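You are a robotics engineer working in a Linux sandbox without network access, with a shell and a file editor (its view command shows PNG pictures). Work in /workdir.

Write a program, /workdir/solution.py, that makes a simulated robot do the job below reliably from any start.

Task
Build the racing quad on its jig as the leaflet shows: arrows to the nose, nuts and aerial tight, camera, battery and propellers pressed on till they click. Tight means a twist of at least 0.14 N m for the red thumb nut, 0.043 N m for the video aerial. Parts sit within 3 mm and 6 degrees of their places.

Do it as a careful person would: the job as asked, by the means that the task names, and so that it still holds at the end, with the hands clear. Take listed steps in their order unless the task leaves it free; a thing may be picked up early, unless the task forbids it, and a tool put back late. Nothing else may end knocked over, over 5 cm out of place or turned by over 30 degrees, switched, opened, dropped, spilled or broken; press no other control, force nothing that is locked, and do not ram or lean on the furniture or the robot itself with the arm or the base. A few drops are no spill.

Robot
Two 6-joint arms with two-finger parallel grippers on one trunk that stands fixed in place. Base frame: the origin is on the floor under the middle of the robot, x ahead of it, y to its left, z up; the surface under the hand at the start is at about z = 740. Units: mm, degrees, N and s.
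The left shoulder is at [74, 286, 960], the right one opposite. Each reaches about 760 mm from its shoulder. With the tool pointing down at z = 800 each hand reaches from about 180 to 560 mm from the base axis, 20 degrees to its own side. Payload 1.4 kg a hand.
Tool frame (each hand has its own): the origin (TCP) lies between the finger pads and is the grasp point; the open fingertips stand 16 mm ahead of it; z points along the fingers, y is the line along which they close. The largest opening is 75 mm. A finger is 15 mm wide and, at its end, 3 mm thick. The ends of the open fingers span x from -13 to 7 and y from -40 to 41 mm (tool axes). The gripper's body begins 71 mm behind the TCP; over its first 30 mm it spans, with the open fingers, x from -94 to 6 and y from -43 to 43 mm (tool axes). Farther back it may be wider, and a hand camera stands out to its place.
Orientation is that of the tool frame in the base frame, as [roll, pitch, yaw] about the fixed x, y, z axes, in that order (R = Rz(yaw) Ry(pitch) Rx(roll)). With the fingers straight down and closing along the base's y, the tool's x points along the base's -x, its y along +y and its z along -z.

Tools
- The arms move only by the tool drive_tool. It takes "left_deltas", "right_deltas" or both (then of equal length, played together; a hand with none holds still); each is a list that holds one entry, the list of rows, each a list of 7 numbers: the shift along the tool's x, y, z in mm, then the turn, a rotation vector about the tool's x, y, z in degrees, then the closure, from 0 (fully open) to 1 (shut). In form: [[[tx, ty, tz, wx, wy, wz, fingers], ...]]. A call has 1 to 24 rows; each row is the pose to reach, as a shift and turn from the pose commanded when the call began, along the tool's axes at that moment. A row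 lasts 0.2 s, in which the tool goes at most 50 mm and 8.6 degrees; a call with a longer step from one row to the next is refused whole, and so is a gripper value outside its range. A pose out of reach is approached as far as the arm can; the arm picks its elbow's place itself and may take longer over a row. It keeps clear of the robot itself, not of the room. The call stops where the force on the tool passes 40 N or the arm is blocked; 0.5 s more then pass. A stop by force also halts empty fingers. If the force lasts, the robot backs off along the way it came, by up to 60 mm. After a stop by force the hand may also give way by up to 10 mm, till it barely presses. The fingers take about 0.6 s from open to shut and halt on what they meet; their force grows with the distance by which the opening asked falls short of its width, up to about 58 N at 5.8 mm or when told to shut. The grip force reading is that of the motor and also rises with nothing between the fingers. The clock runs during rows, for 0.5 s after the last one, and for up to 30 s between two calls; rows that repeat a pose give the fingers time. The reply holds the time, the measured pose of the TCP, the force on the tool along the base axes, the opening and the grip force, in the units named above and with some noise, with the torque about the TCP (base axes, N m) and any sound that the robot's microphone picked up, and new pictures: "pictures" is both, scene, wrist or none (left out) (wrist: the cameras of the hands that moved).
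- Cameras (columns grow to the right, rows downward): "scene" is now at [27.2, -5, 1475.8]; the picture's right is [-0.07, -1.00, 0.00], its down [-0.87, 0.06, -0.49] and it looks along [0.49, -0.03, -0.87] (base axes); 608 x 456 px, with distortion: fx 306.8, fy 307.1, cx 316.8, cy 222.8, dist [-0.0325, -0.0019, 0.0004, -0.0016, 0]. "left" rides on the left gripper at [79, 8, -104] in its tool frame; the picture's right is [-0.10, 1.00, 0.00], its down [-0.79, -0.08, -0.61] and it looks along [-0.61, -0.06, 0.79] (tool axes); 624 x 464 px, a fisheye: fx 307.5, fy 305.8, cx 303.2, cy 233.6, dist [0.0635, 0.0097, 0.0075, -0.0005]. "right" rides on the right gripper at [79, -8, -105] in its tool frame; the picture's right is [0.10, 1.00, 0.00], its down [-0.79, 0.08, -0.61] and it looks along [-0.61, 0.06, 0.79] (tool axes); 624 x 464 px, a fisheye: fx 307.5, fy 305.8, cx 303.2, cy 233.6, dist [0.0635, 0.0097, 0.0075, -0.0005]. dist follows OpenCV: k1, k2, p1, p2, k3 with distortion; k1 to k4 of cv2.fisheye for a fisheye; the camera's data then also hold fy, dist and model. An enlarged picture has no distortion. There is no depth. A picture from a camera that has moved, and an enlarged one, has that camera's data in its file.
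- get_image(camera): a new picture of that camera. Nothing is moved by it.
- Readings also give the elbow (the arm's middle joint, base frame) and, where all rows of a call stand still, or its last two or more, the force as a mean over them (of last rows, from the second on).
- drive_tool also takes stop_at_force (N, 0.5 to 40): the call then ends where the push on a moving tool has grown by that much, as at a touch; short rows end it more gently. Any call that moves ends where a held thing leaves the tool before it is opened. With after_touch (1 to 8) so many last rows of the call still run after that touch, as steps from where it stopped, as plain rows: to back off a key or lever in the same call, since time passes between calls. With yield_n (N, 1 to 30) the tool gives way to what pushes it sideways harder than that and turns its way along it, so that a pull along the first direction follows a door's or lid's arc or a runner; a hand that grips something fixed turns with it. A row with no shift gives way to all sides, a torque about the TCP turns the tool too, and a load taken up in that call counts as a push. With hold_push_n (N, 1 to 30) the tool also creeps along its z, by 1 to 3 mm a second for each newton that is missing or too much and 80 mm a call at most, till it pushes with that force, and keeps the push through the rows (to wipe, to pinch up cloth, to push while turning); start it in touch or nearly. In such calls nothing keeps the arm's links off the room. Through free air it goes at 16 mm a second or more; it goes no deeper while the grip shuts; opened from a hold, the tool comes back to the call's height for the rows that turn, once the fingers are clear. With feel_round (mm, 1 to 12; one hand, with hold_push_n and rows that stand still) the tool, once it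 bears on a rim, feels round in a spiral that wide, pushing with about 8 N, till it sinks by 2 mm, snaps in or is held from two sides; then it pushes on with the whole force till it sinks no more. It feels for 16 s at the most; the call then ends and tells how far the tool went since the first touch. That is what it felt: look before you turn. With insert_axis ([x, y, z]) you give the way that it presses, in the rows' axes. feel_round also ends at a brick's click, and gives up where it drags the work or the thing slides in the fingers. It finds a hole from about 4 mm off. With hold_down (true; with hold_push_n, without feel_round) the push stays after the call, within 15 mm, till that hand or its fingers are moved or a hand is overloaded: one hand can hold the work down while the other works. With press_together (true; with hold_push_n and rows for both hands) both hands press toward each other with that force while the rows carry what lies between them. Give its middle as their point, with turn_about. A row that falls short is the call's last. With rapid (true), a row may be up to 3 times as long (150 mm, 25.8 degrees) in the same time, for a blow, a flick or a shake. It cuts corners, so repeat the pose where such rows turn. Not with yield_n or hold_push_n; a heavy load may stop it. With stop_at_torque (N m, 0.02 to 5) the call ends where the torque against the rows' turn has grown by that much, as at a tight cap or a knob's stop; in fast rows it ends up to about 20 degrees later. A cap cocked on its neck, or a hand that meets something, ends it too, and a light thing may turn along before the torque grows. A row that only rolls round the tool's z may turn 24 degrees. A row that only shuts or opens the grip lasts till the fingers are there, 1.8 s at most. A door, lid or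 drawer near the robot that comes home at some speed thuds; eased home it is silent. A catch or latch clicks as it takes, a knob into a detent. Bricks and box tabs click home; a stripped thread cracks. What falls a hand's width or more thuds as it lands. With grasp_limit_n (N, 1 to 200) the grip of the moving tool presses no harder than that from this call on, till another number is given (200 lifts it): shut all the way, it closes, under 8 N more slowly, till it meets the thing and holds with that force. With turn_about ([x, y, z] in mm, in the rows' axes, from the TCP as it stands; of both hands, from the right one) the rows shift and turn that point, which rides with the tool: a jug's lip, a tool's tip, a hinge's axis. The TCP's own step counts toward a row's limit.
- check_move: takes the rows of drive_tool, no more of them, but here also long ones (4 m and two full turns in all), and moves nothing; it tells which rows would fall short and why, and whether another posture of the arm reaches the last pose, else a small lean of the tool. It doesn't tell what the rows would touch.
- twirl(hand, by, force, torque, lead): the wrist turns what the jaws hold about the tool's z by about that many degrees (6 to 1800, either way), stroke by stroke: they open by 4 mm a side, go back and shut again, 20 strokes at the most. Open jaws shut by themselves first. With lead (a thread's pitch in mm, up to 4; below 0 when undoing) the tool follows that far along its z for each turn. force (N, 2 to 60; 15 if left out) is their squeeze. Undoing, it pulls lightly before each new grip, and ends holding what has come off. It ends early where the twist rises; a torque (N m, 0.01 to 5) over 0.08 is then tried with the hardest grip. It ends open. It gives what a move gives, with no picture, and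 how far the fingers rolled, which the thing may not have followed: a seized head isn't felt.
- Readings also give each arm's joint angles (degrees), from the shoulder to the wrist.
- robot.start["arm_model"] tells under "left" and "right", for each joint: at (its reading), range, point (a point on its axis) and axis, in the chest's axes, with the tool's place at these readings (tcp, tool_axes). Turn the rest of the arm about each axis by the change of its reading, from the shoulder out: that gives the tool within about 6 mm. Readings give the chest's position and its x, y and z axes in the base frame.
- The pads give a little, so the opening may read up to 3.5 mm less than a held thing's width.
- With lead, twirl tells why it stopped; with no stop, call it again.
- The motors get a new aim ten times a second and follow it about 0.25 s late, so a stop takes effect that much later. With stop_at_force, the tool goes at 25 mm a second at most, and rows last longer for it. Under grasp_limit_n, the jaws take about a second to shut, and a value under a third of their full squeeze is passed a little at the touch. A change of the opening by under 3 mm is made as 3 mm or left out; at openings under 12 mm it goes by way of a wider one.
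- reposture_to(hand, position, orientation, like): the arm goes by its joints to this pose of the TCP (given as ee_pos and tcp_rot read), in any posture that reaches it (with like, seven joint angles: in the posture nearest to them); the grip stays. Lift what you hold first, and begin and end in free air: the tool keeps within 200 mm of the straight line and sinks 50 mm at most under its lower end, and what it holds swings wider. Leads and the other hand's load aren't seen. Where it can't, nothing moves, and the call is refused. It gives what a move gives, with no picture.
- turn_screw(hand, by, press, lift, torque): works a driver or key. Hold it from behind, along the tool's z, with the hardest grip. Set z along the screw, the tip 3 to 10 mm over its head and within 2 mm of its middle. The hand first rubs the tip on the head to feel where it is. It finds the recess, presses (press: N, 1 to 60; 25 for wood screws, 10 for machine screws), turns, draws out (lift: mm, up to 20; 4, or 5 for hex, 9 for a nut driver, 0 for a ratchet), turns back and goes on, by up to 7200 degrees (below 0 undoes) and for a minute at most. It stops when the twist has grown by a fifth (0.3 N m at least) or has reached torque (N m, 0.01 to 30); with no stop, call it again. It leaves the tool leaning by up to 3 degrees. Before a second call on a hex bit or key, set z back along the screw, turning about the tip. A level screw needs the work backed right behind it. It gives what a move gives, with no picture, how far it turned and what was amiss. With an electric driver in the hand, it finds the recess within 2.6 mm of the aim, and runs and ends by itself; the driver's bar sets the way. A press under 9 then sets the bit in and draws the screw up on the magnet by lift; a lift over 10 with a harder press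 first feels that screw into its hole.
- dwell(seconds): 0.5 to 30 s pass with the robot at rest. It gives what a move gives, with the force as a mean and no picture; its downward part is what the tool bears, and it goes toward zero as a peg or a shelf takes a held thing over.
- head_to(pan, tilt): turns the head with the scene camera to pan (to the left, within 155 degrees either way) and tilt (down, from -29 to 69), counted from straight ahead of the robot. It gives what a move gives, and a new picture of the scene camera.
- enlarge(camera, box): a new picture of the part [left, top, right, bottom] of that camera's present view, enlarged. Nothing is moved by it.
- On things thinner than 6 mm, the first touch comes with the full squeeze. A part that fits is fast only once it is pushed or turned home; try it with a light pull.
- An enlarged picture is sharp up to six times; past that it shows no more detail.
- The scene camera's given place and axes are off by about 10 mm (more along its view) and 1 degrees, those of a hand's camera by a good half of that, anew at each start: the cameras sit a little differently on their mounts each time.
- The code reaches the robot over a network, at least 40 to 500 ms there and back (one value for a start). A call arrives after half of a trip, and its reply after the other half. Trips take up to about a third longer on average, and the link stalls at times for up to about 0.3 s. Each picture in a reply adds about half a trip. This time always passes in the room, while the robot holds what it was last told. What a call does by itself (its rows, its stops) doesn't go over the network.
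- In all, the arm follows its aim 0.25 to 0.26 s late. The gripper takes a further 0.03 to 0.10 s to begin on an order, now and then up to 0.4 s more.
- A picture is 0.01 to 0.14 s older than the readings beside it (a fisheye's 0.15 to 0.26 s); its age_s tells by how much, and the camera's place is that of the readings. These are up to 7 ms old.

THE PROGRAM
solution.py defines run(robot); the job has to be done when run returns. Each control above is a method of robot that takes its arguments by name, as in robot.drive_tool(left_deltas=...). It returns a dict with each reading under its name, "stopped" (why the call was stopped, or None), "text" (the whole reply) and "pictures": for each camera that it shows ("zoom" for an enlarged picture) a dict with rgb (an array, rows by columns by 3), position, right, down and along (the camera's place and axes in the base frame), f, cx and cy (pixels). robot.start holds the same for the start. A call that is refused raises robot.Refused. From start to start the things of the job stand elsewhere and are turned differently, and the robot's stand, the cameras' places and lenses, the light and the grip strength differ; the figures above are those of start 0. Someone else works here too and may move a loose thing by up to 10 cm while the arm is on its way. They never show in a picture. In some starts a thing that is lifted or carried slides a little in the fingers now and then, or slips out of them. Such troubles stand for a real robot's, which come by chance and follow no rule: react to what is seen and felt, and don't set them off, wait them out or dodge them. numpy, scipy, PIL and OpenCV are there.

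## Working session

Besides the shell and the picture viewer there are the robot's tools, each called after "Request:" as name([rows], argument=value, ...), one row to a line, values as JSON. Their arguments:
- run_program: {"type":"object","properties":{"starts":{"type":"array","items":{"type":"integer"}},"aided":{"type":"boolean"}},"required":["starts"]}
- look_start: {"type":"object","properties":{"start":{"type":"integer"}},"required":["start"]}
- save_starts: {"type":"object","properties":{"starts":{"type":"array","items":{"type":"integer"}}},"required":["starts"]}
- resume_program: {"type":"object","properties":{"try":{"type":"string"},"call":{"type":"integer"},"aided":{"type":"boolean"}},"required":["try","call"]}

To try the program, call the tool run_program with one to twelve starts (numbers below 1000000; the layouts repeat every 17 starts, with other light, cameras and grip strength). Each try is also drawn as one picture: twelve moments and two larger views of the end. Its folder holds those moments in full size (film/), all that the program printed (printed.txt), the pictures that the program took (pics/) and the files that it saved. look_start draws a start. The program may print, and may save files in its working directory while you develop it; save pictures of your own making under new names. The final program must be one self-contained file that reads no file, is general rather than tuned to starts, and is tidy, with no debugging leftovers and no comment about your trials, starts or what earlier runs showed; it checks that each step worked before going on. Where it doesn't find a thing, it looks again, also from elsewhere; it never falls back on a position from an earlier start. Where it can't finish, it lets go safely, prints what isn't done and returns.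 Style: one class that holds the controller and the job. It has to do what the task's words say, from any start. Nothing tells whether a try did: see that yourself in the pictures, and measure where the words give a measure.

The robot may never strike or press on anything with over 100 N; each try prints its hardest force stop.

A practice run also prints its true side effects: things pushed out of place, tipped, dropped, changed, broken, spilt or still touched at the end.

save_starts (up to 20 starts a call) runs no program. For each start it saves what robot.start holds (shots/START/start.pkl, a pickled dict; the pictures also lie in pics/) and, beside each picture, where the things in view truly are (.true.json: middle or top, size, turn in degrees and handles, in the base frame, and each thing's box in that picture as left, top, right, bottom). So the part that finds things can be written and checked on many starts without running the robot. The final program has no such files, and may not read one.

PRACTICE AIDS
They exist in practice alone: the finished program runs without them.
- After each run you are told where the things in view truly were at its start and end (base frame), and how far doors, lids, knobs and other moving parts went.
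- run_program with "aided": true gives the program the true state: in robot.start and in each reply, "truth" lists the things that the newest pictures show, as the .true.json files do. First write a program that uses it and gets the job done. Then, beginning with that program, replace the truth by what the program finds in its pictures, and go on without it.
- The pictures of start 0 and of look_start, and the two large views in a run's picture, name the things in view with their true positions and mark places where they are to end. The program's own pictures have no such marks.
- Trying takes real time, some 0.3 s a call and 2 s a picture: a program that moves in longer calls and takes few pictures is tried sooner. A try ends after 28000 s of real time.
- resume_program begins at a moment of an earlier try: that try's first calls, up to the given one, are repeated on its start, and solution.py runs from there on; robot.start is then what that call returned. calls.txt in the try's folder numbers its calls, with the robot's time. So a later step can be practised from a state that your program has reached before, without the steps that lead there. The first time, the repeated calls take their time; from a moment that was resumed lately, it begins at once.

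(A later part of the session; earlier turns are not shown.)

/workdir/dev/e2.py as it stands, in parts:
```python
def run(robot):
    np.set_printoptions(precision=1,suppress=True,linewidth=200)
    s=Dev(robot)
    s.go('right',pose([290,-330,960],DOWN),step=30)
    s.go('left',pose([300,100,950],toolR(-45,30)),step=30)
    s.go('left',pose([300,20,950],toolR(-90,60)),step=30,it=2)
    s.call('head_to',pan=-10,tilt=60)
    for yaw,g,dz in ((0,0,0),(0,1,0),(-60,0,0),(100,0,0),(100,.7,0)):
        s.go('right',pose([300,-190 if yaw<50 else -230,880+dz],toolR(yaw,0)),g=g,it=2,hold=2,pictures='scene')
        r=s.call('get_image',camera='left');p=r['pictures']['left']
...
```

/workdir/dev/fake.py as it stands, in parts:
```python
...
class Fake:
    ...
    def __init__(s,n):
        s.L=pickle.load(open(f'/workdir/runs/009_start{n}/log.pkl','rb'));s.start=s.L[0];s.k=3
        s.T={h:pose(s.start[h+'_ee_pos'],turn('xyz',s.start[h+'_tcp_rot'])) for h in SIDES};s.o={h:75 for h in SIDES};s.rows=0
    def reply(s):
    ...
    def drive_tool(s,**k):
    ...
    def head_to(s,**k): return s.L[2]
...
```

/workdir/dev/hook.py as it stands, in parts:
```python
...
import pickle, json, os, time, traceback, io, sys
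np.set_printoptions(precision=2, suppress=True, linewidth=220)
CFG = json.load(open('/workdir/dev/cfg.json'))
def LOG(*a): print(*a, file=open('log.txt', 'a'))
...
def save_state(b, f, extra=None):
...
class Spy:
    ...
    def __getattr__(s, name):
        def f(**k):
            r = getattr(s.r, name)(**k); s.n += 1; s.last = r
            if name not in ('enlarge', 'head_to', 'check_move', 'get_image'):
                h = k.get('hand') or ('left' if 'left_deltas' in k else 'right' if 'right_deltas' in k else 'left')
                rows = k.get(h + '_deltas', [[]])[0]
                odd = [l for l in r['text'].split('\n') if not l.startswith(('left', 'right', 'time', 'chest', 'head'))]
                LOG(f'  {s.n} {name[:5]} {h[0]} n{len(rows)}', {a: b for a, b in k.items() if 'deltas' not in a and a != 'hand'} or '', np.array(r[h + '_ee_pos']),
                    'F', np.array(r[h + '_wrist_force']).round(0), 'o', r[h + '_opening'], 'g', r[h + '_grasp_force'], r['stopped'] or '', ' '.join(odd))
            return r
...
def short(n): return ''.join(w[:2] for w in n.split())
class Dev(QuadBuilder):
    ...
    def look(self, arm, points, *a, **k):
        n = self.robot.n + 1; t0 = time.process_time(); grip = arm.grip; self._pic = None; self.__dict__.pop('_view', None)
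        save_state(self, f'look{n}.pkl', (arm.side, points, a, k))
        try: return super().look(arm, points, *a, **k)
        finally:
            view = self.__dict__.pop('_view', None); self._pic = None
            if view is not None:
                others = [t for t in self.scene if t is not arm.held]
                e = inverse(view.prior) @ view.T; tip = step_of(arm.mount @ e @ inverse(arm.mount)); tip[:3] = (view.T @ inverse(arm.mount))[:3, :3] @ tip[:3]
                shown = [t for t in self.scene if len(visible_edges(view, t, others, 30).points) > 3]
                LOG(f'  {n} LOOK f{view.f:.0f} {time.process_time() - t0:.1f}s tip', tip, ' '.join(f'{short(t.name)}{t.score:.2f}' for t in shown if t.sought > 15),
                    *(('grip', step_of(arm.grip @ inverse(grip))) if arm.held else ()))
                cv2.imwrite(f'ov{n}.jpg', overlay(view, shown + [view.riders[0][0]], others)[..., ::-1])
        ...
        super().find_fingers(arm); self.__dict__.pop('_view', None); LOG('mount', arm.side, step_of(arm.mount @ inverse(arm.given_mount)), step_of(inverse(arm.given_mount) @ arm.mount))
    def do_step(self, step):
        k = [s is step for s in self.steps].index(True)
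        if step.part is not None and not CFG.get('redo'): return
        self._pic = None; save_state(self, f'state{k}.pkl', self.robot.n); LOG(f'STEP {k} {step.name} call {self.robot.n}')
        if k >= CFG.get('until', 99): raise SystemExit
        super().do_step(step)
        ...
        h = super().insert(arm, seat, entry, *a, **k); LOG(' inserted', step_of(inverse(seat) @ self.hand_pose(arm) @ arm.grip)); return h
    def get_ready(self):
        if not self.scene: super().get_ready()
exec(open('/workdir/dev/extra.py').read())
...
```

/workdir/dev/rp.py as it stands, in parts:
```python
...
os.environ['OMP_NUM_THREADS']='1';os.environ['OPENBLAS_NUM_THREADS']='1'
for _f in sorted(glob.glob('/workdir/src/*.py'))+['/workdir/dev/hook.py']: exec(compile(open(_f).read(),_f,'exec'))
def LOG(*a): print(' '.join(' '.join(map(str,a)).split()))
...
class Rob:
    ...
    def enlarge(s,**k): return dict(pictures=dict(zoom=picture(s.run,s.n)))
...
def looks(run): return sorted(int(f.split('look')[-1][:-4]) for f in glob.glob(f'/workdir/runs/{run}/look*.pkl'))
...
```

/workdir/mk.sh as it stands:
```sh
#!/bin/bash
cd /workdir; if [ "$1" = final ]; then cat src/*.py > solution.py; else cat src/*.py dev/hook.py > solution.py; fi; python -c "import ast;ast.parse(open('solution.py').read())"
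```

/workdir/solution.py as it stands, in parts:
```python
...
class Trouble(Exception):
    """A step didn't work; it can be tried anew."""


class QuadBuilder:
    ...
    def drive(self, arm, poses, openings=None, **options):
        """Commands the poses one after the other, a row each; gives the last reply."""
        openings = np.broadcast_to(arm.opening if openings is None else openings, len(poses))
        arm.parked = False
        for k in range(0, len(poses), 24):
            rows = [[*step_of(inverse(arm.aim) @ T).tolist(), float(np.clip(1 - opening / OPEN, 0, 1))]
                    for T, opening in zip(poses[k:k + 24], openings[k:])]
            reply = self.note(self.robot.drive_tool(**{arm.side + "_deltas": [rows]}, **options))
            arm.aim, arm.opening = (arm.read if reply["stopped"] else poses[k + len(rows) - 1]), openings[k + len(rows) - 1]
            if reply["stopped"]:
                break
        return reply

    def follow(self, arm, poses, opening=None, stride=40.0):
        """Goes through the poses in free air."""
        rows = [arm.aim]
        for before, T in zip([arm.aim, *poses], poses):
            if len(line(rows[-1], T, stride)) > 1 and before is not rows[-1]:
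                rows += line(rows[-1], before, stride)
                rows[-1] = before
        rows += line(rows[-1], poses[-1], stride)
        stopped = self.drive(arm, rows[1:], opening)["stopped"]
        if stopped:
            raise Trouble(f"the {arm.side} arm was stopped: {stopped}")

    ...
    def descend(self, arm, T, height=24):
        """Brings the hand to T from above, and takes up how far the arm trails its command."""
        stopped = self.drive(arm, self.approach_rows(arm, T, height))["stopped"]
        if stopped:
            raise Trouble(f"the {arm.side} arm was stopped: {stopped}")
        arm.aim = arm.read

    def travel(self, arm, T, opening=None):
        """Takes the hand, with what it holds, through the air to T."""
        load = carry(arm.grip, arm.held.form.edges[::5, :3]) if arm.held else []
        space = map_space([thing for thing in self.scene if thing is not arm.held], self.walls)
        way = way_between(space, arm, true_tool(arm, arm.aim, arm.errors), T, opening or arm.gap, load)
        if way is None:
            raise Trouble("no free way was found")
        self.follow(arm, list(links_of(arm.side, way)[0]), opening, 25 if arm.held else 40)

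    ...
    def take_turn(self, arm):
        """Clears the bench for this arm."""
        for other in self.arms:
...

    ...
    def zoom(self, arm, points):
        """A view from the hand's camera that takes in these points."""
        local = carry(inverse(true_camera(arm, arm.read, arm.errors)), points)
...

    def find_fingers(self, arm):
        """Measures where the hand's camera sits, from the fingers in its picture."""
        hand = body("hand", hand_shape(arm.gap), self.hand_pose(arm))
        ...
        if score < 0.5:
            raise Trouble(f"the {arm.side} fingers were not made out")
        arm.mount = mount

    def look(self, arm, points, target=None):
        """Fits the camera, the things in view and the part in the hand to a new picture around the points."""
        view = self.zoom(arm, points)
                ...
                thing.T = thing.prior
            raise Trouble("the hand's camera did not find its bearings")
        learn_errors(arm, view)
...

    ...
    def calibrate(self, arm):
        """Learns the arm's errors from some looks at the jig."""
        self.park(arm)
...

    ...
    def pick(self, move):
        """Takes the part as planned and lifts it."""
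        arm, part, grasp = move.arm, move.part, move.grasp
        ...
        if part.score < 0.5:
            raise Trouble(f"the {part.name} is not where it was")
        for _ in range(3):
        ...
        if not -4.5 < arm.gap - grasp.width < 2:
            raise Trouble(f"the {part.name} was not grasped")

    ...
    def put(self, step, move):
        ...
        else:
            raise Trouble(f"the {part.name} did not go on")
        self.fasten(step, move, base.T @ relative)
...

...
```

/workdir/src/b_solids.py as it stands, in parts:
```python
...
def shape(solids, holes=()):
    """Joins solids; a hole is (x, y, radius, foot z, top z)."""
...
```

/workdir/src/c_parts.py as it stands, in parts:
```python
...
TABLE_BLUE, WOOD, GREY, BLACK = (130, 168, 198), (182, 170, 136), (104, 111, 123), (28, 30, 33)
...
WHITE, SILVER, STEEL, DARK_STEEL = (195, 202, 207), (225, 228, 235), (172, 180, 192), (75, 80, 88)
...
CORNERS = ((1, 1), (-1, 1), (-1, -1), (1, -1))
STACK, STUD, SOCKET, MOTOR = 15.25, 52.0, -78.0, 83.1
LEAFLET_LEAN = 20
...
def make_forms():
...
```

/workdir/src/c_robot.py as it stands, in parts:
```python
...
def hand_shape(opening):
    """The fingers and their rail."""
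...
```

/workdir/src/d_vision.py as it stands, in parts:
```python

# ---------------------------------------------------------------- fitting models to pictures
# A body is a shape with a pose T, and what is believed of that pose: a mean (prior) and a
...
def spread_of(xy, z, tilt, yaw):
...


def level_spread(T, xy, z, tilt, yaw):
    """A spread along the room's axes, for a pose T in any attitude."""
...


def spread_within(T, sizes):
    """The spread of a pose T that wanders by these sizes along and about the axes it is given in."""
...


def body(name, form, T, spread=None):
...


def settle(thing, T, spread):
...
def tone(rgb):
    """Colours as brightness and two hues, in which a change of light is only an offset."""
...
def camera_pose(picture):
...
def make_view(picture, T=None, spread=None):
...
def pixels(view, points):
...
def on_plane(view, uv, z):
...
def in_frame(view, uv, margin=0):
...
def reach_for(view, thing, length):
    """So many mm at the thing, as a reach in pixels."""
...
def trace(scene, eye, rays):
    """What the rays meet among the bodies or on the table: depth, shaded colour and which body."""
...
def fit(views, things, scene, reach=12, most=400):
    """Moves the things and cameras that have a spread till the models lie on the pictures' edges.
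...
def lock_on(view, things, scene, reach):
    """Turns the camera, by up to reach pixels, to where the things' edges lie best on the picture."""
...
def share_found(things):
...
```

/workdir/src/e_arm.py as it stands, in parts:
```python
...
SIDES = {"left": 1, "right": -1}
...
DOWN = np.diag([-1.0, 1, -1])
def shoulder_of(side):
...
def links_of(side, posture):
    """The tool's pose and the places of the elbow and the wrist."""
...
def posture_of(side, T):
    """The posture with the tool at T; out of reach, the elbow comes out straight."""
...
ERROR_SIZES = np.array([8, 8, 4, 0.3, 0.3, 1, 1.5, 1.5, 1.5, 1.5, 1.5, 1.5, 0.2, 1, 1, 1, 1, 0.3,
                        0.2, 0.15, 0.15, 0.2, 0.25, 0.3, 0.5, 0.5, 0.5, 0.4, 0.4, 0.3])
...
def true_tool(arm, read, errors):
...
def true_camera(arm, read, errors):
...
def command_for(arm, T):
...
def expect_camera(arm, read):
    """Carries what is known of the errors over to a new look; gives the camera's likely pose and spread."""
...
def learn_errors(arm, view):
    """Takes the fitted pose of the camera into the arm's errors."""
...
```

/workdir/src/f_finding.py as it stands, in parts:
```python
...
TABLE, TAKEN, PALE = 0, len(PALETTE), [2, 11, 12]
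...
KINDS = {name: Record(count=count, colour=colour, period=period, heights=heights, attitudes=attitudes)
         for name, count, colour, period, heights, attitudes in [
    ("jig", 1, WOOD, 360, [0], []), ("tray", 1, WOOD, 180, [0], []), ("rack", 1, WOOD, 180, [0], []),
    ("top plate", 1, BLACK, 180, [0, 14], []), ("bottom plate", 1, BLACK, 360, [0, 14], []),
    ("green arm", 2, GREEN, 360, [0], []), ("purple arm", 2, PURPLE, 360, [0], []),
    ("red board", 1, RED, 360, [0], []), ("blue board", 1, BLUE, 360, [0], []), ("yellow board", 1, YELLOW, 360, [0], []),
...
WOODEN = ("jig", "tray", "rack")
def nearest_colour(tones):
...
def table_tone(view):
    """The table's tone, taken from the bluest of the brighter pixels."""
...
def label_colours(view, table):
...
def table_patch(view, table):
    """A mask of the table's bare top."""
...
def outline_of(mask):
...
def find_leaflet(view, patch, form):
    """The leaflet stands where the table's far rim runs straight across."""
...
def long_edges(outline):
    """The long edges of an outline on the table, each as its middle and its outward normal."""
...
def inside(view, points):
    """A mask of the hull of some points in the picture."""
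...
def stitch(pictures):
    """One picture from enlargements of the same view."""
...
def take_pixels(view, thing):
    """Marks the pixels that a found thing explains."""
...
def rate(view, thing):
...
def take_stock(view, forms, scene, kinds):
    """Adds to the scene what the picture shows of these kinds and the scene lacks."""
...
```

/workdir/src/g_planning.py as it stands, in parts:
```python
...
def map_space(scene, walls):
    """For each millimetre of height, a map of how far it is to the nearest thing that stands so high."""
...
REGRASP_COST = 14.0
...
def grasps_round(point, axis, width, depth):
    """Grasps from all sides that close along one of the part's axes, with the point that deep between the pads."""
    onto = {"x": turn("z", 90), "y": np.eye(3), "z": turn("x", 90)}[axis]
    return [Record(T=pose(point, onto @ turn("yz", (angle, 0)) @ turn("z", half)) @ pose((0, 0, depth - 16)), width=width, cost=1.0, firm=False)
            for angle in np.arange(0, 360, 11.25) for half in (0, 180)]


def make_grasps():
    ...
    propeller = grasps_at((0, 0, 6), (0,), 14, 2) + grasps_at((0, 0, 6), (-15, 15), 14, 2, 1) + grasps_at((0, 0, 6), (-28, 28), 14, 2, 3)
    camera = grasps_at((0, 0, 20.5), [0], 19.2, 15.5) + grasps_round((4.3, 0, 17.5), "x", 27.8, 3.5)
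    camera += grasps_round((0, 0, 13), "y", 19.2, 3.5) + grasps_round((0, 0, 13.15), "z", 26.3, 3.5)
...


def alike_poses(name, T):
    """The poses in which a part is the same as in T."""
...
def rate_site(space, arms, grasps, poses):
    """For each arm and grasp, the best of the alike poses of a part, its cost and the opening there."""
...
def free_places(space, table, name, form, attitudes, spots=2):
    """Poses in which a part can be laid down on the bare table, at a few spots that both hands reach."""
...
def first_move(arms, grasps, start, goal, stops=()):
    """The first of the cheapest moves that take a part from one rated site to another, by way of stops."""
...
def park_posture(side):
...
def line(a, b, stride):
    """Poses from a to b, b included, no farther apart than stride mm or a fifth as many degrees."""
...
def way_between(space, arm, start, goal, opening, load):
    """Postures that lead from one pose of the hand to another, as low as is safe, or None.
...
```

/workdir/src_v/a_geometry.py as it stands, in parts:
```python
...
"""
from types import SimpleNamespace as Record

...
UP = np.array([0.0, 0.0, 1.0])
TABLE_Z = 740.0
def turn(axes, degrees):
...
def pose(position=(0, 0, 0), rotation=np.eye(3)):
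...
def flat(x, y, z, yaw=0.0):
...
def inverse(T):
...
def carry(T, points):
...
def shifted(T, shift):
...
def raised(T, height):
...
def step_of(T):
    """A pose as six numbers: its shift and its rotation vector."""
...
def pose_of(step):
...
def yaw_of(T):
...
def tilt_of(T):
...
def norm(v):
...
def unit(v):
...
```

```bash
cd /workdir; python - <<'E'
p='/workdir/src/g_planning.py';s=open(p).read()
s=s.replace('''    return [Record(T=pose(point, onto @ turn("yz", (angle, 0)) @ turn("z", half)) @ pose((0, 0, depth - 16)), width=width, cost=1.0, firm=False)
            for angle in np.arange(0, 360, 11.25) for half in (0, 180)]''','''    angles = [quarter + angle for quarter in (0, 90, 180, 270) for angle in (0, 15, 30, 39, 43, 47, 51, 60, 75)]
    return [Record(T=pose(point, onto @ turn("YZ", (angle, half))) @ pose((0, 0, depth - 16)), width=width, cost=1.0, firm=False)
            for angle in angles for half in (0, 180)]''')
s=s.replace("grasps_round((4.3, 0, 17.5)","grasps_round((4.3, 0, 19.5)")
open(p,'w').write(s)
p='/workdir/src/d_vision.py';s=open(p).read()
s+='''

def find_bearings(view, things, reach):
    """Fits the camera and the things in view from several starts and keeps the likeliest fit; gives its merit."""
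    trials = []
    for swing_reach, edge_reach in (reach, max(10, reach // 4)), (0, 18), (min(2 * reach + 20, 160), 20):
        camera, copies = copy(view), [copy(thing) for thing in things]
        if swing_reach:
            lock_on(camera, copies, copies, swing_reach)
        fit([camera], copies, copies, edge_reach, 250)
        change = step_of(inverse(view.prior) @ camera.T)
        surprise = np.sqrt(change @ np.linalg.solve(view.spread, change))
        trials.append((share_found(copies) - 0.02 * max(0, surprise - 5), camera, copies))
        if trials[-1][0] > 0.68:
            break
    merit, camera, copies = max(trials, key=lambda trial: trial[0])
    if merit > 0.4:
        for original, fitted in zip([view, *things], [camera, *copies]):
            vars(original).update(vars(fitted))
    return merit


def seek(view, thing, scene, spread, tries):
    """A copy of the thing, fitted from several starts within a spread, in a view that is taken as true."""
    camera, trials = copy(view), []
    camera.spread, scene = None, [other for other in scene if other is not thing]
    for k, draw in enumerate(np.random.default_rng(1).normal(size=(tries, 6))):
        trial = body(thing.name, thing.form, thing.prior, spread)
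        trial.T = thing.prior @ pose_of(np.linalg.cholesky(spread) @ draw * (k > 0))
        fit([camera], [trial], scene, reach_for(view, thing, 2.5 + min(k, 1)), 300)
        trials.append(trial)
    most = max(trial.sought for trial in trials)
    return max(trials, key=lambda trial: trial.seen / max(trial.sought, 0.7 * most, 1))
'''
open(p,'w').write(s)
p='/workdir/src/a_geometry.py';s=open(p).read()
s=s.replace("from types import","from copy import copy\nfrom types import")
open(p,'w').write(s)
E
cat > src/g_steps.py <<'E'


# ---------------------------------------------------------------- the leaflet's steps
# A seat names a part, the seat whose part carries it (none for the jig), its pose on that part, how far
# above that pose it meets its guides, and how it is made fast.  The seats of a step are filled in any order.

def seat_for(name, base, x, y, z, yaw, guide_top, fastening=None):
    return Record(name=name, base=base, T=flat(x, y, z, yaw), entry=guide_top - z, fastening=fastening, part=None)


def make_steps():
    plate = seat_for("bottom plate", None, 0, 0, 22, 0, 30.4)
    arms = [seat_for("green arm" if i == j else "purple arm", plate, STACK * i, STACK * j, 2.5, np.degrees(np.arctan2(j, i)), 43.1)
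            for i, j in CORNERS]
    top = seat_for("top plate", plate, 0, 0, 44.5, 0, 56.8)
    return [[plate], arms,
            *[[seat_for(f"{colour} board", plate, 0, 0, 7.5 + 12 * k, 0, 43.1)] for k, colour in enumerate(("red", "blue", "yellow"))],
            [seat_for("camera", plate, 77.1, 0, 2.5, 0, 16.2, "click")],
            [seat_for("sleeve", plate, STUD * i, 0, 2.5, 0, 56.8) for i in (-1, 1)], [top],
            [seat_for("nut", plate, STUD * i, 0, 46.5, 0, 56.8, "thread") for i in (-1, 1)],
            [seat_for("aerial", plate, SOCKET, 0, 14.5, 0, 23.6, "thread")],
            [seat_for(arm.name.replace("arm", "propeller"), arm, MOTOR, 0, 20, 0, 30, "click") for arm in arms]
            + [seat_for("battery", top, 0, 0, 2, 0, 11, "click")]]
E
cat > src/h_builder.py <<'E'


# ---------------------------------------------------------------- the controller and the job

OPEN, HOVER = 75.0, 50.0
SQUEEZE = 45.0


class Trouble(Exception):
    """A step didn't work; it can be tried anew."""


class QuadBuilder:
    def __init__(self, robot):
        self.robot = robot
        self.forms, self.grasps, self.steps = make_forms(), make_grasps(), make_steps()
        self.scene, self.walls, self.table, self.jig = [], [], None, None
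        self.arms = [self.make_arm(side, robot.start) for side in SIDES]

    @staticmethod
    def make_arm(side, start):
        """An arm's state; its aim is the reading at which it should come to rest under the present command."""
        read = pose(start[side + "_ee_pos"], turn("xyz", start[side + "_tcp_rot"]))
        lens = {key: value for key, value in start["pictures"][side].items() if key != "rgb"}
        mount = inverse(read) @ camera_pose(lens)
        return Record(side=side, read=read, aim=read, lens=lens, given_mount=mount, mount=mount, opening=OPEN, gap=OPEN,
                      errors=0 * ERROR_SIZES, doubt=np.diag(ERROR_SIZES ** 2), last_look=posture_of(side, read),
                      held=None, grip=None, first_grip=None, width=0.0, parked=False)

    # ------------------------------------------------------------ moving

    def note(self, reply):
        for arm in self.arms:
            arm.read = pose(reply[arm.side + "_ee_pos"], turn("xyz", reply[arm.side + "_tcp_rot"]))
            arm.gap = reply[arm.side + "_opening"]
        return reply

    def drive(self, arm, poses, openings=None, **options):
        """Commands the poses one after the other, a row each; gives the last reply."""
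        openings = np.broadcast_to(arm.opening if openings is None else openings, len(poses))
        arm.parked = False
        for k in range(0, len(poses), 24):
            rows = [[*step_of(inverse(arm.aim) @ T).tolist(), float(np.clip(1 - opening / OPEN, 0, 1))]
                    for T, opening in zip(poses[k:k + 24], openings[k:])]
            reply = self.note(self.robot.drive_tool(**{arm.side + "_deltas": [rows]}, **options))
            arm.aim, arm.opening = (arm.read if reply["stopped"] else poses[k + len(rows) - 1]), openings[k + len(rows) - 1]
            if arm.held and arm.gap < arm.width - 6:
                raise Trouble(f"the {arm.held.name} slipped out of the fingers")
            if reply["stopped"]:
                break
        return reply

    def drive_freely(self, arm, poses, opening=None):
        stopped = self.drive(arm, poses, opening)["stopped"]
        if stopped:
            raise Trouble(f"the {arm.side} arm was stopped: {stopped}")

    def follow(self, arm, poses, opening=None, stride=40.0):
        """Goes through the poses in free air."""
        rows = [arm.aim]
        for before, T in zip([arm.aim, *poses], poses):
            if len(line(rows[-1], T, stride)) > 1 and before is not rows[-1]:
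                rows += line(rows[-1], before, stride)
                rows[-1] = before
        rows += line(rows[-1], poses[-1], stride)
        self.drive_freely(arm, rows[1:], opening)

    def hand_pose(self, arm):
        return true_tool(arm, arm.read, arm.errors)

    def set_opening(self, arm, opening, **options):
        return self.drive(arm, [arm.aim], opening, **options)

    def rise(self, arm, height):
        start = true_tool(arm, arm.aim, arm.errors)
        self.follow(arm, list(command_for(arm, np.array(line(start, raised(start, height), 10)))), stride=11)

    def swaying(self, arm, T, heights, sways):
        """Rows that pass these heights over T while swaying round the vertical, which shakes the joints' friction loose."""
        out = unit((T[:3, 3] - shoulder_of(arm.side)) * (1, 1, 0))
        ring = [out, 0.7 * (np.cross(UP, out) + UP), -out, -0.7 * (np.cross(UP, out) + UP)]
        poses = np.array([shifted(T, height * UP + sway * ring[k % 4]) for k, (height, sway) in enumerate(zip(heights, sways))])
        return list(command_for(arm, poses))

    def descend(self, arm, T, height=40.0, free=True):
        """Brings the hand to T from above, and takes up how far the arm trails its command."""
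        rows = self.swaying(arm, T, np.linspace(height, 0, 16), np.linspace(8, 0, 16))
        lead = line(arm.aim, raised(arm.aim, rows[0][2, 3] - arm.aim[2, 3]), 14) if arm.aim[2, 3] < rows[0][2, 3] - 12 else [arm.aim]
        self.drive_freely(arm, lead + line(lead[-1], rows[0], 25)[:-1] + rows)
        miss = arm.read[:3, 3] - arm.aim[:3, 3]
        arm.aim = shifted(arm.aim, miss - np.clip(miss / 2, -0.6, 0.6) if free else np.clip(miss / 2, -1, 1))

    def travel(self, arm, T, opening=None):
        """Takes the hand, with what it holds, through the air to T."""
        load = carry(arm.grip, arm.held.form.edges[::5, :3]) if arm.held else []
        space = map_space([thing for thing in self.scene if thing is not arm.held], self.walls)
        way = way_between(space, arm, true_tool(arm, arm.aim, arm.errors), T, opening or arm.gap, load)
        if way is None:
            raise Trouble("no free way was found")
        self.follow(arm, list(links_of(arm.side, way)[0]), opening, 25 if arm.held else 40)

    def park(self, arm):
        if arm.parked:
            return
        goal = park_posture(arm.side)
        if self.scene:
            self.travel(arm, true_tool(arm, links_of(arm.side, goal)[0], arm.errors))
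        else:
            self.follow(arm, list(links_of(arm.side, np.linspace(posture_of(arm.side, arm.aim), goal, 40))[0]))
        arm.parked = True

    def take_turn(self, arm):
        """Clears the bench for this arm."""
        for other in self.arms:
            if other is not arm:
                self.park(other)

    # ------------------------------------------------------------ looking with the head

    def enlarged(self, camera, low, high):
        return self.robot.enlarge(camera=camera, box=[int(v) for v in (*low, *high)])["pictures"]["zoom"]

    def view_table(self, pan, tilt):
        """A sharp view of the whole table from the head, with the table's tone and outline in it."""
        for arm in self.arms:
            self.park(arm)
        lens = self.robot.head_to(pan=pan, tilt=tilt)["pictures"]["scene"]
        size = np.array(lens["rgb"].shape[1::-1])
        wide = make_view(self.enlarged("scene", (0, 0), size))
        table = table_tone(wide)
        outline = outline_of(table_patch(wide, table))
        uv = (outline - wide.centre) / wide.f * lens["f"] + (lens["cx"], lens["cy"])
        low, high, tile = np.maximum(uv.min(0) - 4, 0), np.minimum(uv.max(0) + 4, size), lens["f"] * np.array([0.495, 0.371])
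        columns, rows = [np.linspace(a, b - t, int((b - a) / (t - 3)) + 1) for a, b, t in zip(low, high, tile)]
        view = make_view(stitch([self.enlarged("scene", (x, y), (x, y) + tile) for y in rows for x in columns]))
        view.table, view.outline = table, pixels(view, on_plane(wide, outline, TABLE_Z))
        label_colours(view, table)
        view.on_table = cv2.erode(inside(view, on_plane(view, view.outline, TABLE_Z)), np.ones((9, 9))) > 0
        view.on_table |= ~np.isin(view.labels, nearest_colour(tone([WHITE, GREY, BLACK, WOOD])))
        return view

    def find_fixtures(self, view):
        """Finds the jig, the stands and the walls; from then on, all places count from the jig."""
        scene = []
        take_stock(view, self.forms, scene, WOODEN)
        if len(scene) < len(WOODEN):
            raise Trouble("the jig and the stands were not found")
        view.spread = spread_of(7, 12, 1, 1)
        fit([view], scene, scene, 8)
        view.spread = None
        for thing in scene:
            settle(thing, thing.T, level_spread(thing.T, 2.5, 0.15, 0.15, 2.5))
        self.scene, self.jig, self.table = scene, scene[0], on_plane(view, view.outline, TABLE_Z)
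        settle(self.jig, flat(*self.jig.T[:2, 3], TABLE_Z, yaw_of(self.jig.T)), None)
        self.leaflet = find_leaflet(view, table_patch(view, view.table), self.forms["leaflet"])
        self.walls = [(middle, normal) for middle, normal in long_edges(self.table) if 0.3 < normal[0] < 0.9]
        self.walls.append((self.leaflet.T[:3, 3], self.leaflet.T[:3, :3] @ turn("y", LEAFLET_LEAN)[:, 0]))

    def recognise(self, view):
        """Lays the view on what is known, and forgets the loose parts that are no longer where they were."""
        view.spread = spread_of(7, 12, 1, 1)
        if find_bearings(view, self.scene, 60) < 0.4:
            raise Trouble("the head's camera did not find its bearings")
        view.spread = None
        self.scene = [thing for thing in self.scene if not thing.loose or (thing.score > 0.3 and rate(view, thing) > 0.9)]
        for thing in self.scene:
            take_pixels(view, thing)
            thing.T = thing.prior

    def survey(self, pan=0, tilt=58):
        """Looks the table over with the head's camera, and finds the loose parts."""
        view = self.view_table(pan, tilt)
        if self.jig:
            self.recognise(view)
        else:
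            self.find_fixtures(view)
        view.labels[cv2.dilate(inside(view, carry(self.leaflet.T, self.leaflet.form.corners)), np.ones((3, 25))) > 0] = TAKEN
        known = len(self.scene)
        take_stock(view, self.forms, self.scene, KINDS)
        for thing in self.scene[known:]:
            leaning = np.abs(thing.T[2, :3]).max() < 0.9995
            settle(thing, thing.T, level_spread(thing.T, 3, *((2.5, 2.5) if leaning else (0.15, 0.15)), 2.5))
            thing.loose = True

    # ------------------------------------------------------------ looking with a hand

    def zoom(self, arm, points):
        """A view from the hand's camera that takes in these points."""
        local = carry(inverse(true_camera(arm, arm.read, arm.errors)), points)
        angles = np.arctan2(norm(local[:, :2]), local[:, 2])[:, None]
        centre = np.array([arm.lens["cx"], arm.lens["cy"]])
        uv = (centre + arm.lens["f"] * angles * (1 + 0.06 * angles ** 2) * unit(local[:, :2])).clip((70, 0), (550, 460))
        half = np.clip((uv.max(0) - uv.min(0)).max() / 2 + 15, 100, 225)
        middle = np.clip((uv.max(0) + uv.min(0)) / 2, half, (620 - half, 460 - half))
        picture = self.enlarged(arm.side, middle - half, middle + half)
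        arm.read = camera_pose(picture) @ inverse(arm.given_mount)
        view = make_view(picture, *expect_camera(arm, arm.read))
        view.riders = [(body("hand", hand_shape(arm.gap), None), inverse(arm.mount))]
        return view

    def find_fingers(self, arm):
        """Measures where the hand's camera sits, from the fingers in its picture."""
        hand = body("hand", hand_shape(arm.gap), self.hand_pose(arm))
        view = self.zoom(arm, carry(hand.T, hand.form.edges[:, :3]))
        hand.T, view.riders, tried = view.T @ inverse(arm.mount), [], []
        for depth in (0, -5, 5, -10, 10):
            view.T = view.prior @ pose((0, 0, depth))
            view.spread = spread_of(5, 8, 0.6, 0.6)
            lock_on(view, [hand], [], 39)
            fit([view], [hand], [], 14)
            tried.append((hand.score, inverse(hand.T) @ view.T))
        score, mount = max(tried, key=lambda trial: trial[0])
        if score < 0.5:
            raise Trouble(f"the {arm.side} fingers were not made out")
        arm.mount = mount

    def look(self, arm, points, target=None):
        """Fits the camera, the things in view and the part in the hand to a new picture around the points."""
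        view = self.zoom(arm, points)
        others = [thing for thing in self.scene if thing is not arm.held]
        for thing in others:
            thing.T, thing.score, thing.sought = thing.prior, 0.0, 0
        if arm.held:
            self.fit_held(arm, view, others)
        things = [thing for thing in others if in_frame(view, pixels(view, carry(thing.T, thing.form.edges[::20, :3]))).any()]
        distance = norm(np.mean(points, 0) - view.T[:3, 3])
        doubt = np.sqrt(np.trace(view.spread[:3, :3]) + np.radians(distance) ** 2 * np.trace(view.spread[3:, 3:]))
        if find_bearings(view, things, int(np.clip((1.5 * doubt + 3) * view.f / distance, 16, 120))) < 0.4:
            raise Trouble("the hand's camera did not find its bearings")
        learn_errors(arm, view)
        if target and target.score < 0.55:
            found = seek(view, target, others, target.spread + level_spread(target.T, 3, 0.3, 0.3, 3), 10)
            if found.score > target.score + 0.04:
                target.T, target.score, target.doubt = found.T, found.score, found.doubt
        for thing in things:
            if thing.loose and thing.score > (0.35 if thing is target else 0.55):
                settle(thing, thing.T, thing.doubt + level_spread(thing.T, 0.6, 0.1, 0.1, 0.6))
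            elif thing.score < 0.3 or thing.loose:
                thing.T = thing.prior
        return view

    def fit_held(self, arm, view, others):
        """Measures how the part sits in the fingers, where it may have slid."""
        part, hand = arm.held, view.T @ inverse(arm.mount)
        settle(part, hand @ arm.first_grip, None)
        found = seek(view, part, others, spread_within(arm.first_grip, (0.7, 0.3, 0.7, 0.7, 1.5, 0.7)), 1)
        slid = seek(view, part, others, spread_within(arm.first_grip, (2.5, 0.4, 2.5, 1, 6, 1)), 3 if found.score > 0.6 else 12)
        if slid.score > found.score + 0.06:
            found, arm.first_grip = slid, inverse(hand) @ slid.T
        part.T, part.score, part.sought, arm.grip = found.T, found.score, found.sought, inverse(hand) @ found.T
        view.riders.append((part, inverse(arm.mount) @ arm.grip))

    def calibrate(self, arm):
        """Learns the arm's errors from some looks at the jig."""
        self.park(arm)
        self.find_fingers(arm)
        self.take_turn(arm)
        middle = self.jig.T[:3, 3]
        out = unit((middle - shoulder_of(arm.side)) * (1, 1, 0))
        bearing = np.degrees(np.arctan2(out[1], out[0]))
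        for height, roll in (170, 0), (130, 45 * SIDES[arm.side]):
            place = middle + height * UP - max(30, norm((middle - shoulder_of(arm.side))[:2]) - 440) * out
            self.travel(arm, pose(place, turn("z", bearing + roll) @ DOWN @ turn("y", -10)))
            self.look(arm, carry(self.jig.T, 1.3 * self.jig.form.corners))

    # ------------------------------------------------------------ handling a part

    @staticmethod
    def surroundings(T, form, margin):
        """Points around a part, for a picture to take in."""
        return (carry(T, form.corners)[:, None] + margin * np.c_[CORNERS, np.zeros(4)]).reshape(-1, 3)

    def pick(self, move):
        """Takes the part as planned and lifts it."""
        arm, part, grasp = move.arm, move.part, move.grasp
        self.take_turn(arm)
        relative = inverse(part.T) @ move.start @ grasp.T
        self.travel(arm, raised(part.T @ relative, HOVER + 20), move.opening)
        self.descend(arm, raised(part.T @ relative, HOVER - 10), 30)
        self.look(arm, self.surroundings(part.T, part.form, 45), part)
        for _ in range(4):
            if part.score < 0.35:
                raise Trouble(f"the {part.name} is not where it was")
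            self.descend(arm, part.T @ relative, HOVER - 10, free=False)
            self.look(arm, self.surroundings(part.T, part.form, 10), part)
            miss = inverse(part.T @ relative) @ self.hand_pose(arm)
            if part.score > 0.35 and norm(miss[:3, 3] * (1, 0.7, 1)) < 1.6:
                break
        if part.score < 0.35 or norm(miss[:3, 3]) > 3.5:
            raise Trouble(f"the fingers did not get round the {part.name}")
        self.set_opening(arm, 0, grasp_limit_n=SQUEEZE)
        if not -4.5 < arm.gap - grasp.width < 2:
            self.set_opening(arm, move.opening)
            raise Trouble(f"the {part.name} was not grasped")
        arm.held, arm.width = part, arm.gap
        arm.grip = arm.first_grip = pose_of(step_of(inverse(miss)) * (1, 0, 1, 0, 1, 0)) @ inverse(grasp.T)
        self.rise(arm, HOVER)

    def held_pose(self, arm):
        return self.hand_pose(arm) @ arm.grip

    def line_up(self, arm, goal, height):
        """Holds the part that high over its goal, which is a function as it follows the looks."""
        part = arm.held
        self.travel(arm, raised(goal() @ inverse(arm.grip), height + 40))
        for _ in range(3):
            self.descend(arm, raised(goal() @ inverse(arm.grip), height))
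            self.look(arm, np.vstack([self.surroundings(raised(goal(), h), part.form, 12) for h in (height, 0)]))
            miss = step_of(inverse(raised(goal(), height)) @ self.held_pose(arm))
            if norm(miss[:3]) < 2.5 and norm(miss[3:]) < 2.5:
                return
        raise Trouble(f"the {part.name} could not be lined up")

    def insert(self, arm, goal, entry, sway):
        """Lowers the part, swaying, over its guides; gives how far it stays above its goal."""
        tool, first = goal @ inverse(arm.grip), max(entry - 13, -4)
        heights = np.r_[np.linspace(entry + 7, entry + 2, 8), np.linspace(entry + 1, first, 14), first]
        sways = np.r_[np.linspace(6, 3, 8), np.linspace(3, sway, 12), sway / 2, 1, 0]
        self.drive_freely(arm, self.swaying(arm, tool, heights, sways))
        if first > -4 and self.held_pose(arm)[2, 3] - goal[2, 3] < entry - 6:
            count = 5 + int(first / 3)
            self.drive_freely(arm, self.swaying(arm, tool, np.linspace(first, -4, count), np.linspace(4, 0, count)))
        return self.held_pose(arm)[2, 3] - goal[2, 3]

    def let_go(self, arm, opening):
        arm.held = None
        self.set_opening(arm, opening)

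    def lay_down(self, move):
        """Puts the part on the table."""
        arm, part = move.arm, move.part
        self.line_up(arm, lambda: move.goal, 12)
        self.descend(arm, raised(move.goal @ inverse(arm.grip), 0.5), 20, free=False)
        place = shifted(move.goal, (self.held_pose(arm) - move.goal)[:3, 3] * (1, 1, 0))
        self.let_go(arm, move.release)
        settle(part, place, level_spread(place, 2, 0.15, 0.15, 3))
        self.rise(arm, HOVER)

    def put(self, move):
        """Puts the part on its seat and makes it fast."""
        arm, part, seat = move.arm, move.part, move.seat
        base = self.base_of(seat)
        relative = inverse(base.T) @ move.goal
        for sway in (5, 7, 9):
            self.line_up(arm, lambda: base.T @ relative, seat.entry + 6)
            self.insert(arm, base.T @ relative, seat.entry, sway)
            self.look(arm, self.surroundings(base.T @ relative, part.form, 15))
            if self.is_on(arm, seat, base.T @ relative):
                break
            self.rise(arm, 25)
        else:
            raise Trouble(f"the {part.name} did not go on")
        self.fasten(move, base.T @ relative)
        self.rise(arm, 3)
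        self.let_go(arm, move.release)
        part.loose, seat.part = False, part
        settle(part, base.T @ relative, spread_of(0.3, 0.3, 0.3, 1))
        self.rise(arm, 35)
        self.look(arm, self.surroundings(part.T, part.form, 25))
        settle(part, part.T, part.spread)

    def is_on(self, arm, seat, goal):
        miss = step_of(inverse(goal) @ self.held_pose(arm))
        return norm(miss[:2]) < 2 and miss[2] < (seat.entry - 2 if seat.fastening else 2.5)

    def fasten(self, move, goal):
        pass

    # ------------------------------------------------------------ planning

    def base_of(self, seat):
        return seat.base.part if seat.base else self.jig

    def plan(self, seats):
        """The next move towards filling one of the seats."""
        places = [self.base_of(seat).T @ seat.T for seat in seats]
        space = map_space(self.scene + [body(s.name, self.forms[s.name], T) for s, T in zip(seats, places)], self.walls)
        goals = [rate_site(space, self.arms, self.grasps[s.name], alike_poses(s.name, T)) for s, T in zip(seats, places)]
        parts = [part for part in self.scene if part.loose and part.name in [seat.name for seat in seats]]
        starts = [rate_site(space, self.arms, self.grasps[part.name], alike_poses(part.name, part.T)) for part in parts]
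        best = Record(cost=np.inf)
        for by_stops in (False, True):
            for part, start in zip(parts, starts):
                if by_stops and (best.cost < REGRASP_COST + 6 or not np.isfinite(start.costs).any()):
                    continue
                stops = self.stops_for(part) if by_stops else ()
                for seat, goal, place in zip(seats, goals, places):
                    if seat.name == part.name:
                        move = first_move(self.arms, self.grasps[part.name], start, goal, stops)
                        move.part, move.seat = part, seat
                        move.cost += (max(T[0, 3] for T in places) - place[0, 3]) / 25
                        best = min(best, move, key=lambda m: m.cost)
        if not np.isfinite(best.cost):
            raise Trouble(f"no way was found to move the {seats[0].name}")
        return best

    def stops_for(self, part):
        """Rated places on the table where the part can be laid down and grasped anew."""
        space = map_space([thing for thing in self.scene if thing is not part], self.walls)
        attitudes = [(0, 0)] + (KINDS[part.name].attitudes if tilt_of(part.T) > 40 else [])
        return [rate_site(space, self.arms, self.grasps[part.name], alike_poses(part.name, T))
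                for T in free_places(space, self.table, part.name, part.form, attitudes)]

    # ------------------------------------------------------------ the job

    def do_move(self, seats):
        move = self.plan(seats)
        self.pick(move)
        if move.final:
            self.put(move)
        else:
            self.lay_down(move)

    def do_step(self, step):
        while any(seat.part is None for seat in step):
            self.do_move([seat for seat in step if seat.part is None])

    def get_ready(self):
        self.survey()
        for arm in self.arms:
            self.calibrate(arm)

    def run(self):
        self.get_ready()
        for step in self.steps:
            self.do_step(step)


def run(robot):
    QuadBuilder(robot).run()
E
python - <<'E'
p='/workdir/dev/hook.py';s=open(p).read()
a=s.index("    def do_step(self, step):");b=s.index("    def get_ready(self):")
s=s[:a]+'''    def do_move(self, seats):
        k = self.__dict__.get('moves', 0); done = sum(s.part is not None for st in self.steps for s in st)
        self._pic = None; save_state(self, f'state{k}.pkl', self.robot.n); LOG(f'MOVE {k} done {done} call {self.robot.n}'); self.moves = k + 1
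        if done >= CFG.get('until', 99): raise SystemExit
        try: super().do_move(seats)
        except Trouble as e: LOG('TROUBLE', e); raise
    def pick(self, move, *a, **k):
        T = move.grasp.T; P = lambda T: round(np.degrees(np.arctan2(-T[2, 0], -T[2, 2])))
        LOG(' pick', move.part.name, move.arm.side, 'cost %.1f' % move.cost, 'final' if move.final else 'stop', 'w', move.grasp.width, 'at', T[:3, 3].round(), 'pitch', P(move.start @ T), P(move.goal @ T), 'open', move.opening, move.release, 'from', move.start[:3, 3].round(), 'to', move.goal[:3, 3].round())
        return super().pick(move, *a, **k)
    def insert(self, arm, seat, entry, *a, **k):
        LOG(' insert miss', step_of(inverse(seat) @ self.hand_pose(arm) @ arm.grip), 'entry %.1f' % entry)
        h = super().insert(arm, seat, entry, *a, **k); LOG(' inserted', step_of(inverse(seat) @ self.hand_pose(arm) @ arm.grip)); return h
    def is_on(self, arm, seat, goal):
        r = super().is_on(arm, seat, goal); LOG(' is_on', r, step_of(inverse(goal) @ self.held_pose(arm))); return r
'''+s[b:]
s=s.replace("        if not self.scene: super().get_ready()","        if not self.scene: super().get_ready()")
s=s.replace("*(('grip', step_of(arm.grip @ inverse(grip))) if arm.held else ()))","*(('grip', step_of(arm.grip @ inverse(grip)), 'SLID' * (arm.first_grip is not first)) if arm.held else ()))")
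s=s.replace("grip = arm.grip; self._pic","grip = arm.grip; first = arm.first_grip; self._pic")
s=s.replace("f'{short(t.name)}{t.score:.2f}'","f'{short(t.name)}{100 * t.score:.0f}'").replace("precision=2","precision=1")
open(p,'w').write(s)
E
cat > dev/t15.py <<'E'
exec(open('/workdir/dev/lib.py').read())
S=pickle.load(open('/workdir/dev/scenes.pkl','rb'))
B=QuadBuilder.__new__(QuadBuilder);B.forms=F=make_forms();B.grasps=G=make_grasps()
B.arms=arms=[Record(side=h,errors=0*ERROR_SIZES,last_look=np.zeros(6)) for h in SIDES]
def load(s):
    scene=[body(n,F[n],T) for n,T in S[s][0]];lf=[b for b in scene if b.name=='leaflet'][0]
    B.scene=[b for b in scene if b is not lf];B.walls=S[s][1]+[(lf.T[:3,3],lf.T[:3,:3]@turn('y',20)[:,0])]
    for b in B.scene: b.loose=b.name not in WOODEN
    B.jig=scene[0];x,y=scene[0].T[:2,3];x0=max(x-235,190);B.table=np.array([(x0,y-700),(x+150,y-330),(x+150,y+330),(x0,y+700)]);B.steps=make_steps()
    return B.scene,B.walls
def pitch(T): return np.degrees(np.arctan2(-T[2,0],-T[2,2]))
def sim(s,stop=None):
    load(s);out=[];t0=time.time()
    for step in B.steps:
        for _ in range(12):
            seats=[x for x in step if x.part is None]
            if not seats: break
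            if stop==seats[0].name: return seats
            nm=''.join(w[:2] for w in seats[0].name.split())
            try: m=B.plan(seats)
            except Trouble:
                out.append('**'+nm);p=[b for b in B.scene if b.loose and b.name==seats[0].name] or [body(seats[0].name,F[seats[0].name],None)]
                m=Record(part=p[0],seat=seats[0],goal=B.base_of(seats[0]).T@seats[0].T,final=True)
            else:
                if m.cost>14 or not m.final: out.append(''.join(w[:2] for w in m.part.name.split())+f":{m.arm.side[0]}{pitch(m.start@m.grasp.T):.0f}/{m.cost:.0f}"+'>'*(not m.final))
            m.part.T=m.goal
            if m.final: m.seat.part=m.part;m.part.loose=False
    print(s,'%.0fs'%(time.time()-t0),' '.join(out),flush=True)
if __name__=='__main__':
  for s in map(int,sys.argv[1:]): sim(s)
E
./mk.sh; echo '{"until":12}' > dev/cfg.json
(python dev/t15.py 0 1 2 3 4 5 6 7 > /tmp/a.txt 2>&1 &) ; python dev/t15.py 9 10 11 12 13 14 15 2>&1 | tail -20; sleep 30; cat /tmp/a.txt
```

```text
9 8s **puar **yebo **grpr
10 27s puar:l22/21 grar:l0/21> blbo:r0/16> yebo:r40/20> ca:l15/39> ca:r-39/23> sl:r40/17 ae:r40/18 grpr:l40/15 ba:l22/21>
11 13s ca:l15/38> ca:l-39/22> ae:l40/15
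12 9s ca:l-22/15>
13 17s **bopl puar:l22/19 grar:l0/20> **rebo ca:l15/35> ca:r-39/19> **nu pupr:l40/21 grpr:l47/18
14 16s puar:l-0/15> ca:l47/19> **nu grpr:l-12/15> pupr:l0/17> ba:l22/16>
15 13s blbo:r0/14> ca:l-0/37> ca:l47/20> nu:r47/16 ae:r32/18> **grpr
0 14s grar:l22/14 puar:l22/19 ca:l-0/34> ca:r-39/19> grpr:l40/15 ba:l-12/17>
1 20s puar:l22/20 **rebo blbo:r12/16> ca:l30/39> ca:l-39/21> sl:r32/16 ae:r40/16 ba:l22/24> grpr:l40/18
2 8s **ca
3 15s yebo:r-0/14> ca:l-15/35> ca:l-39/20>
4 8s blbo:r32/18 ca:l-22/18> sl:r40/16 ae:r47/17
5 12s bopl:r1/15> ca:l30/40> ca:l-39/23> grpr:l47/19
6 7s ae:l47/16
7 12s ca:l-0/36> ca:l47/21> **grpr
```

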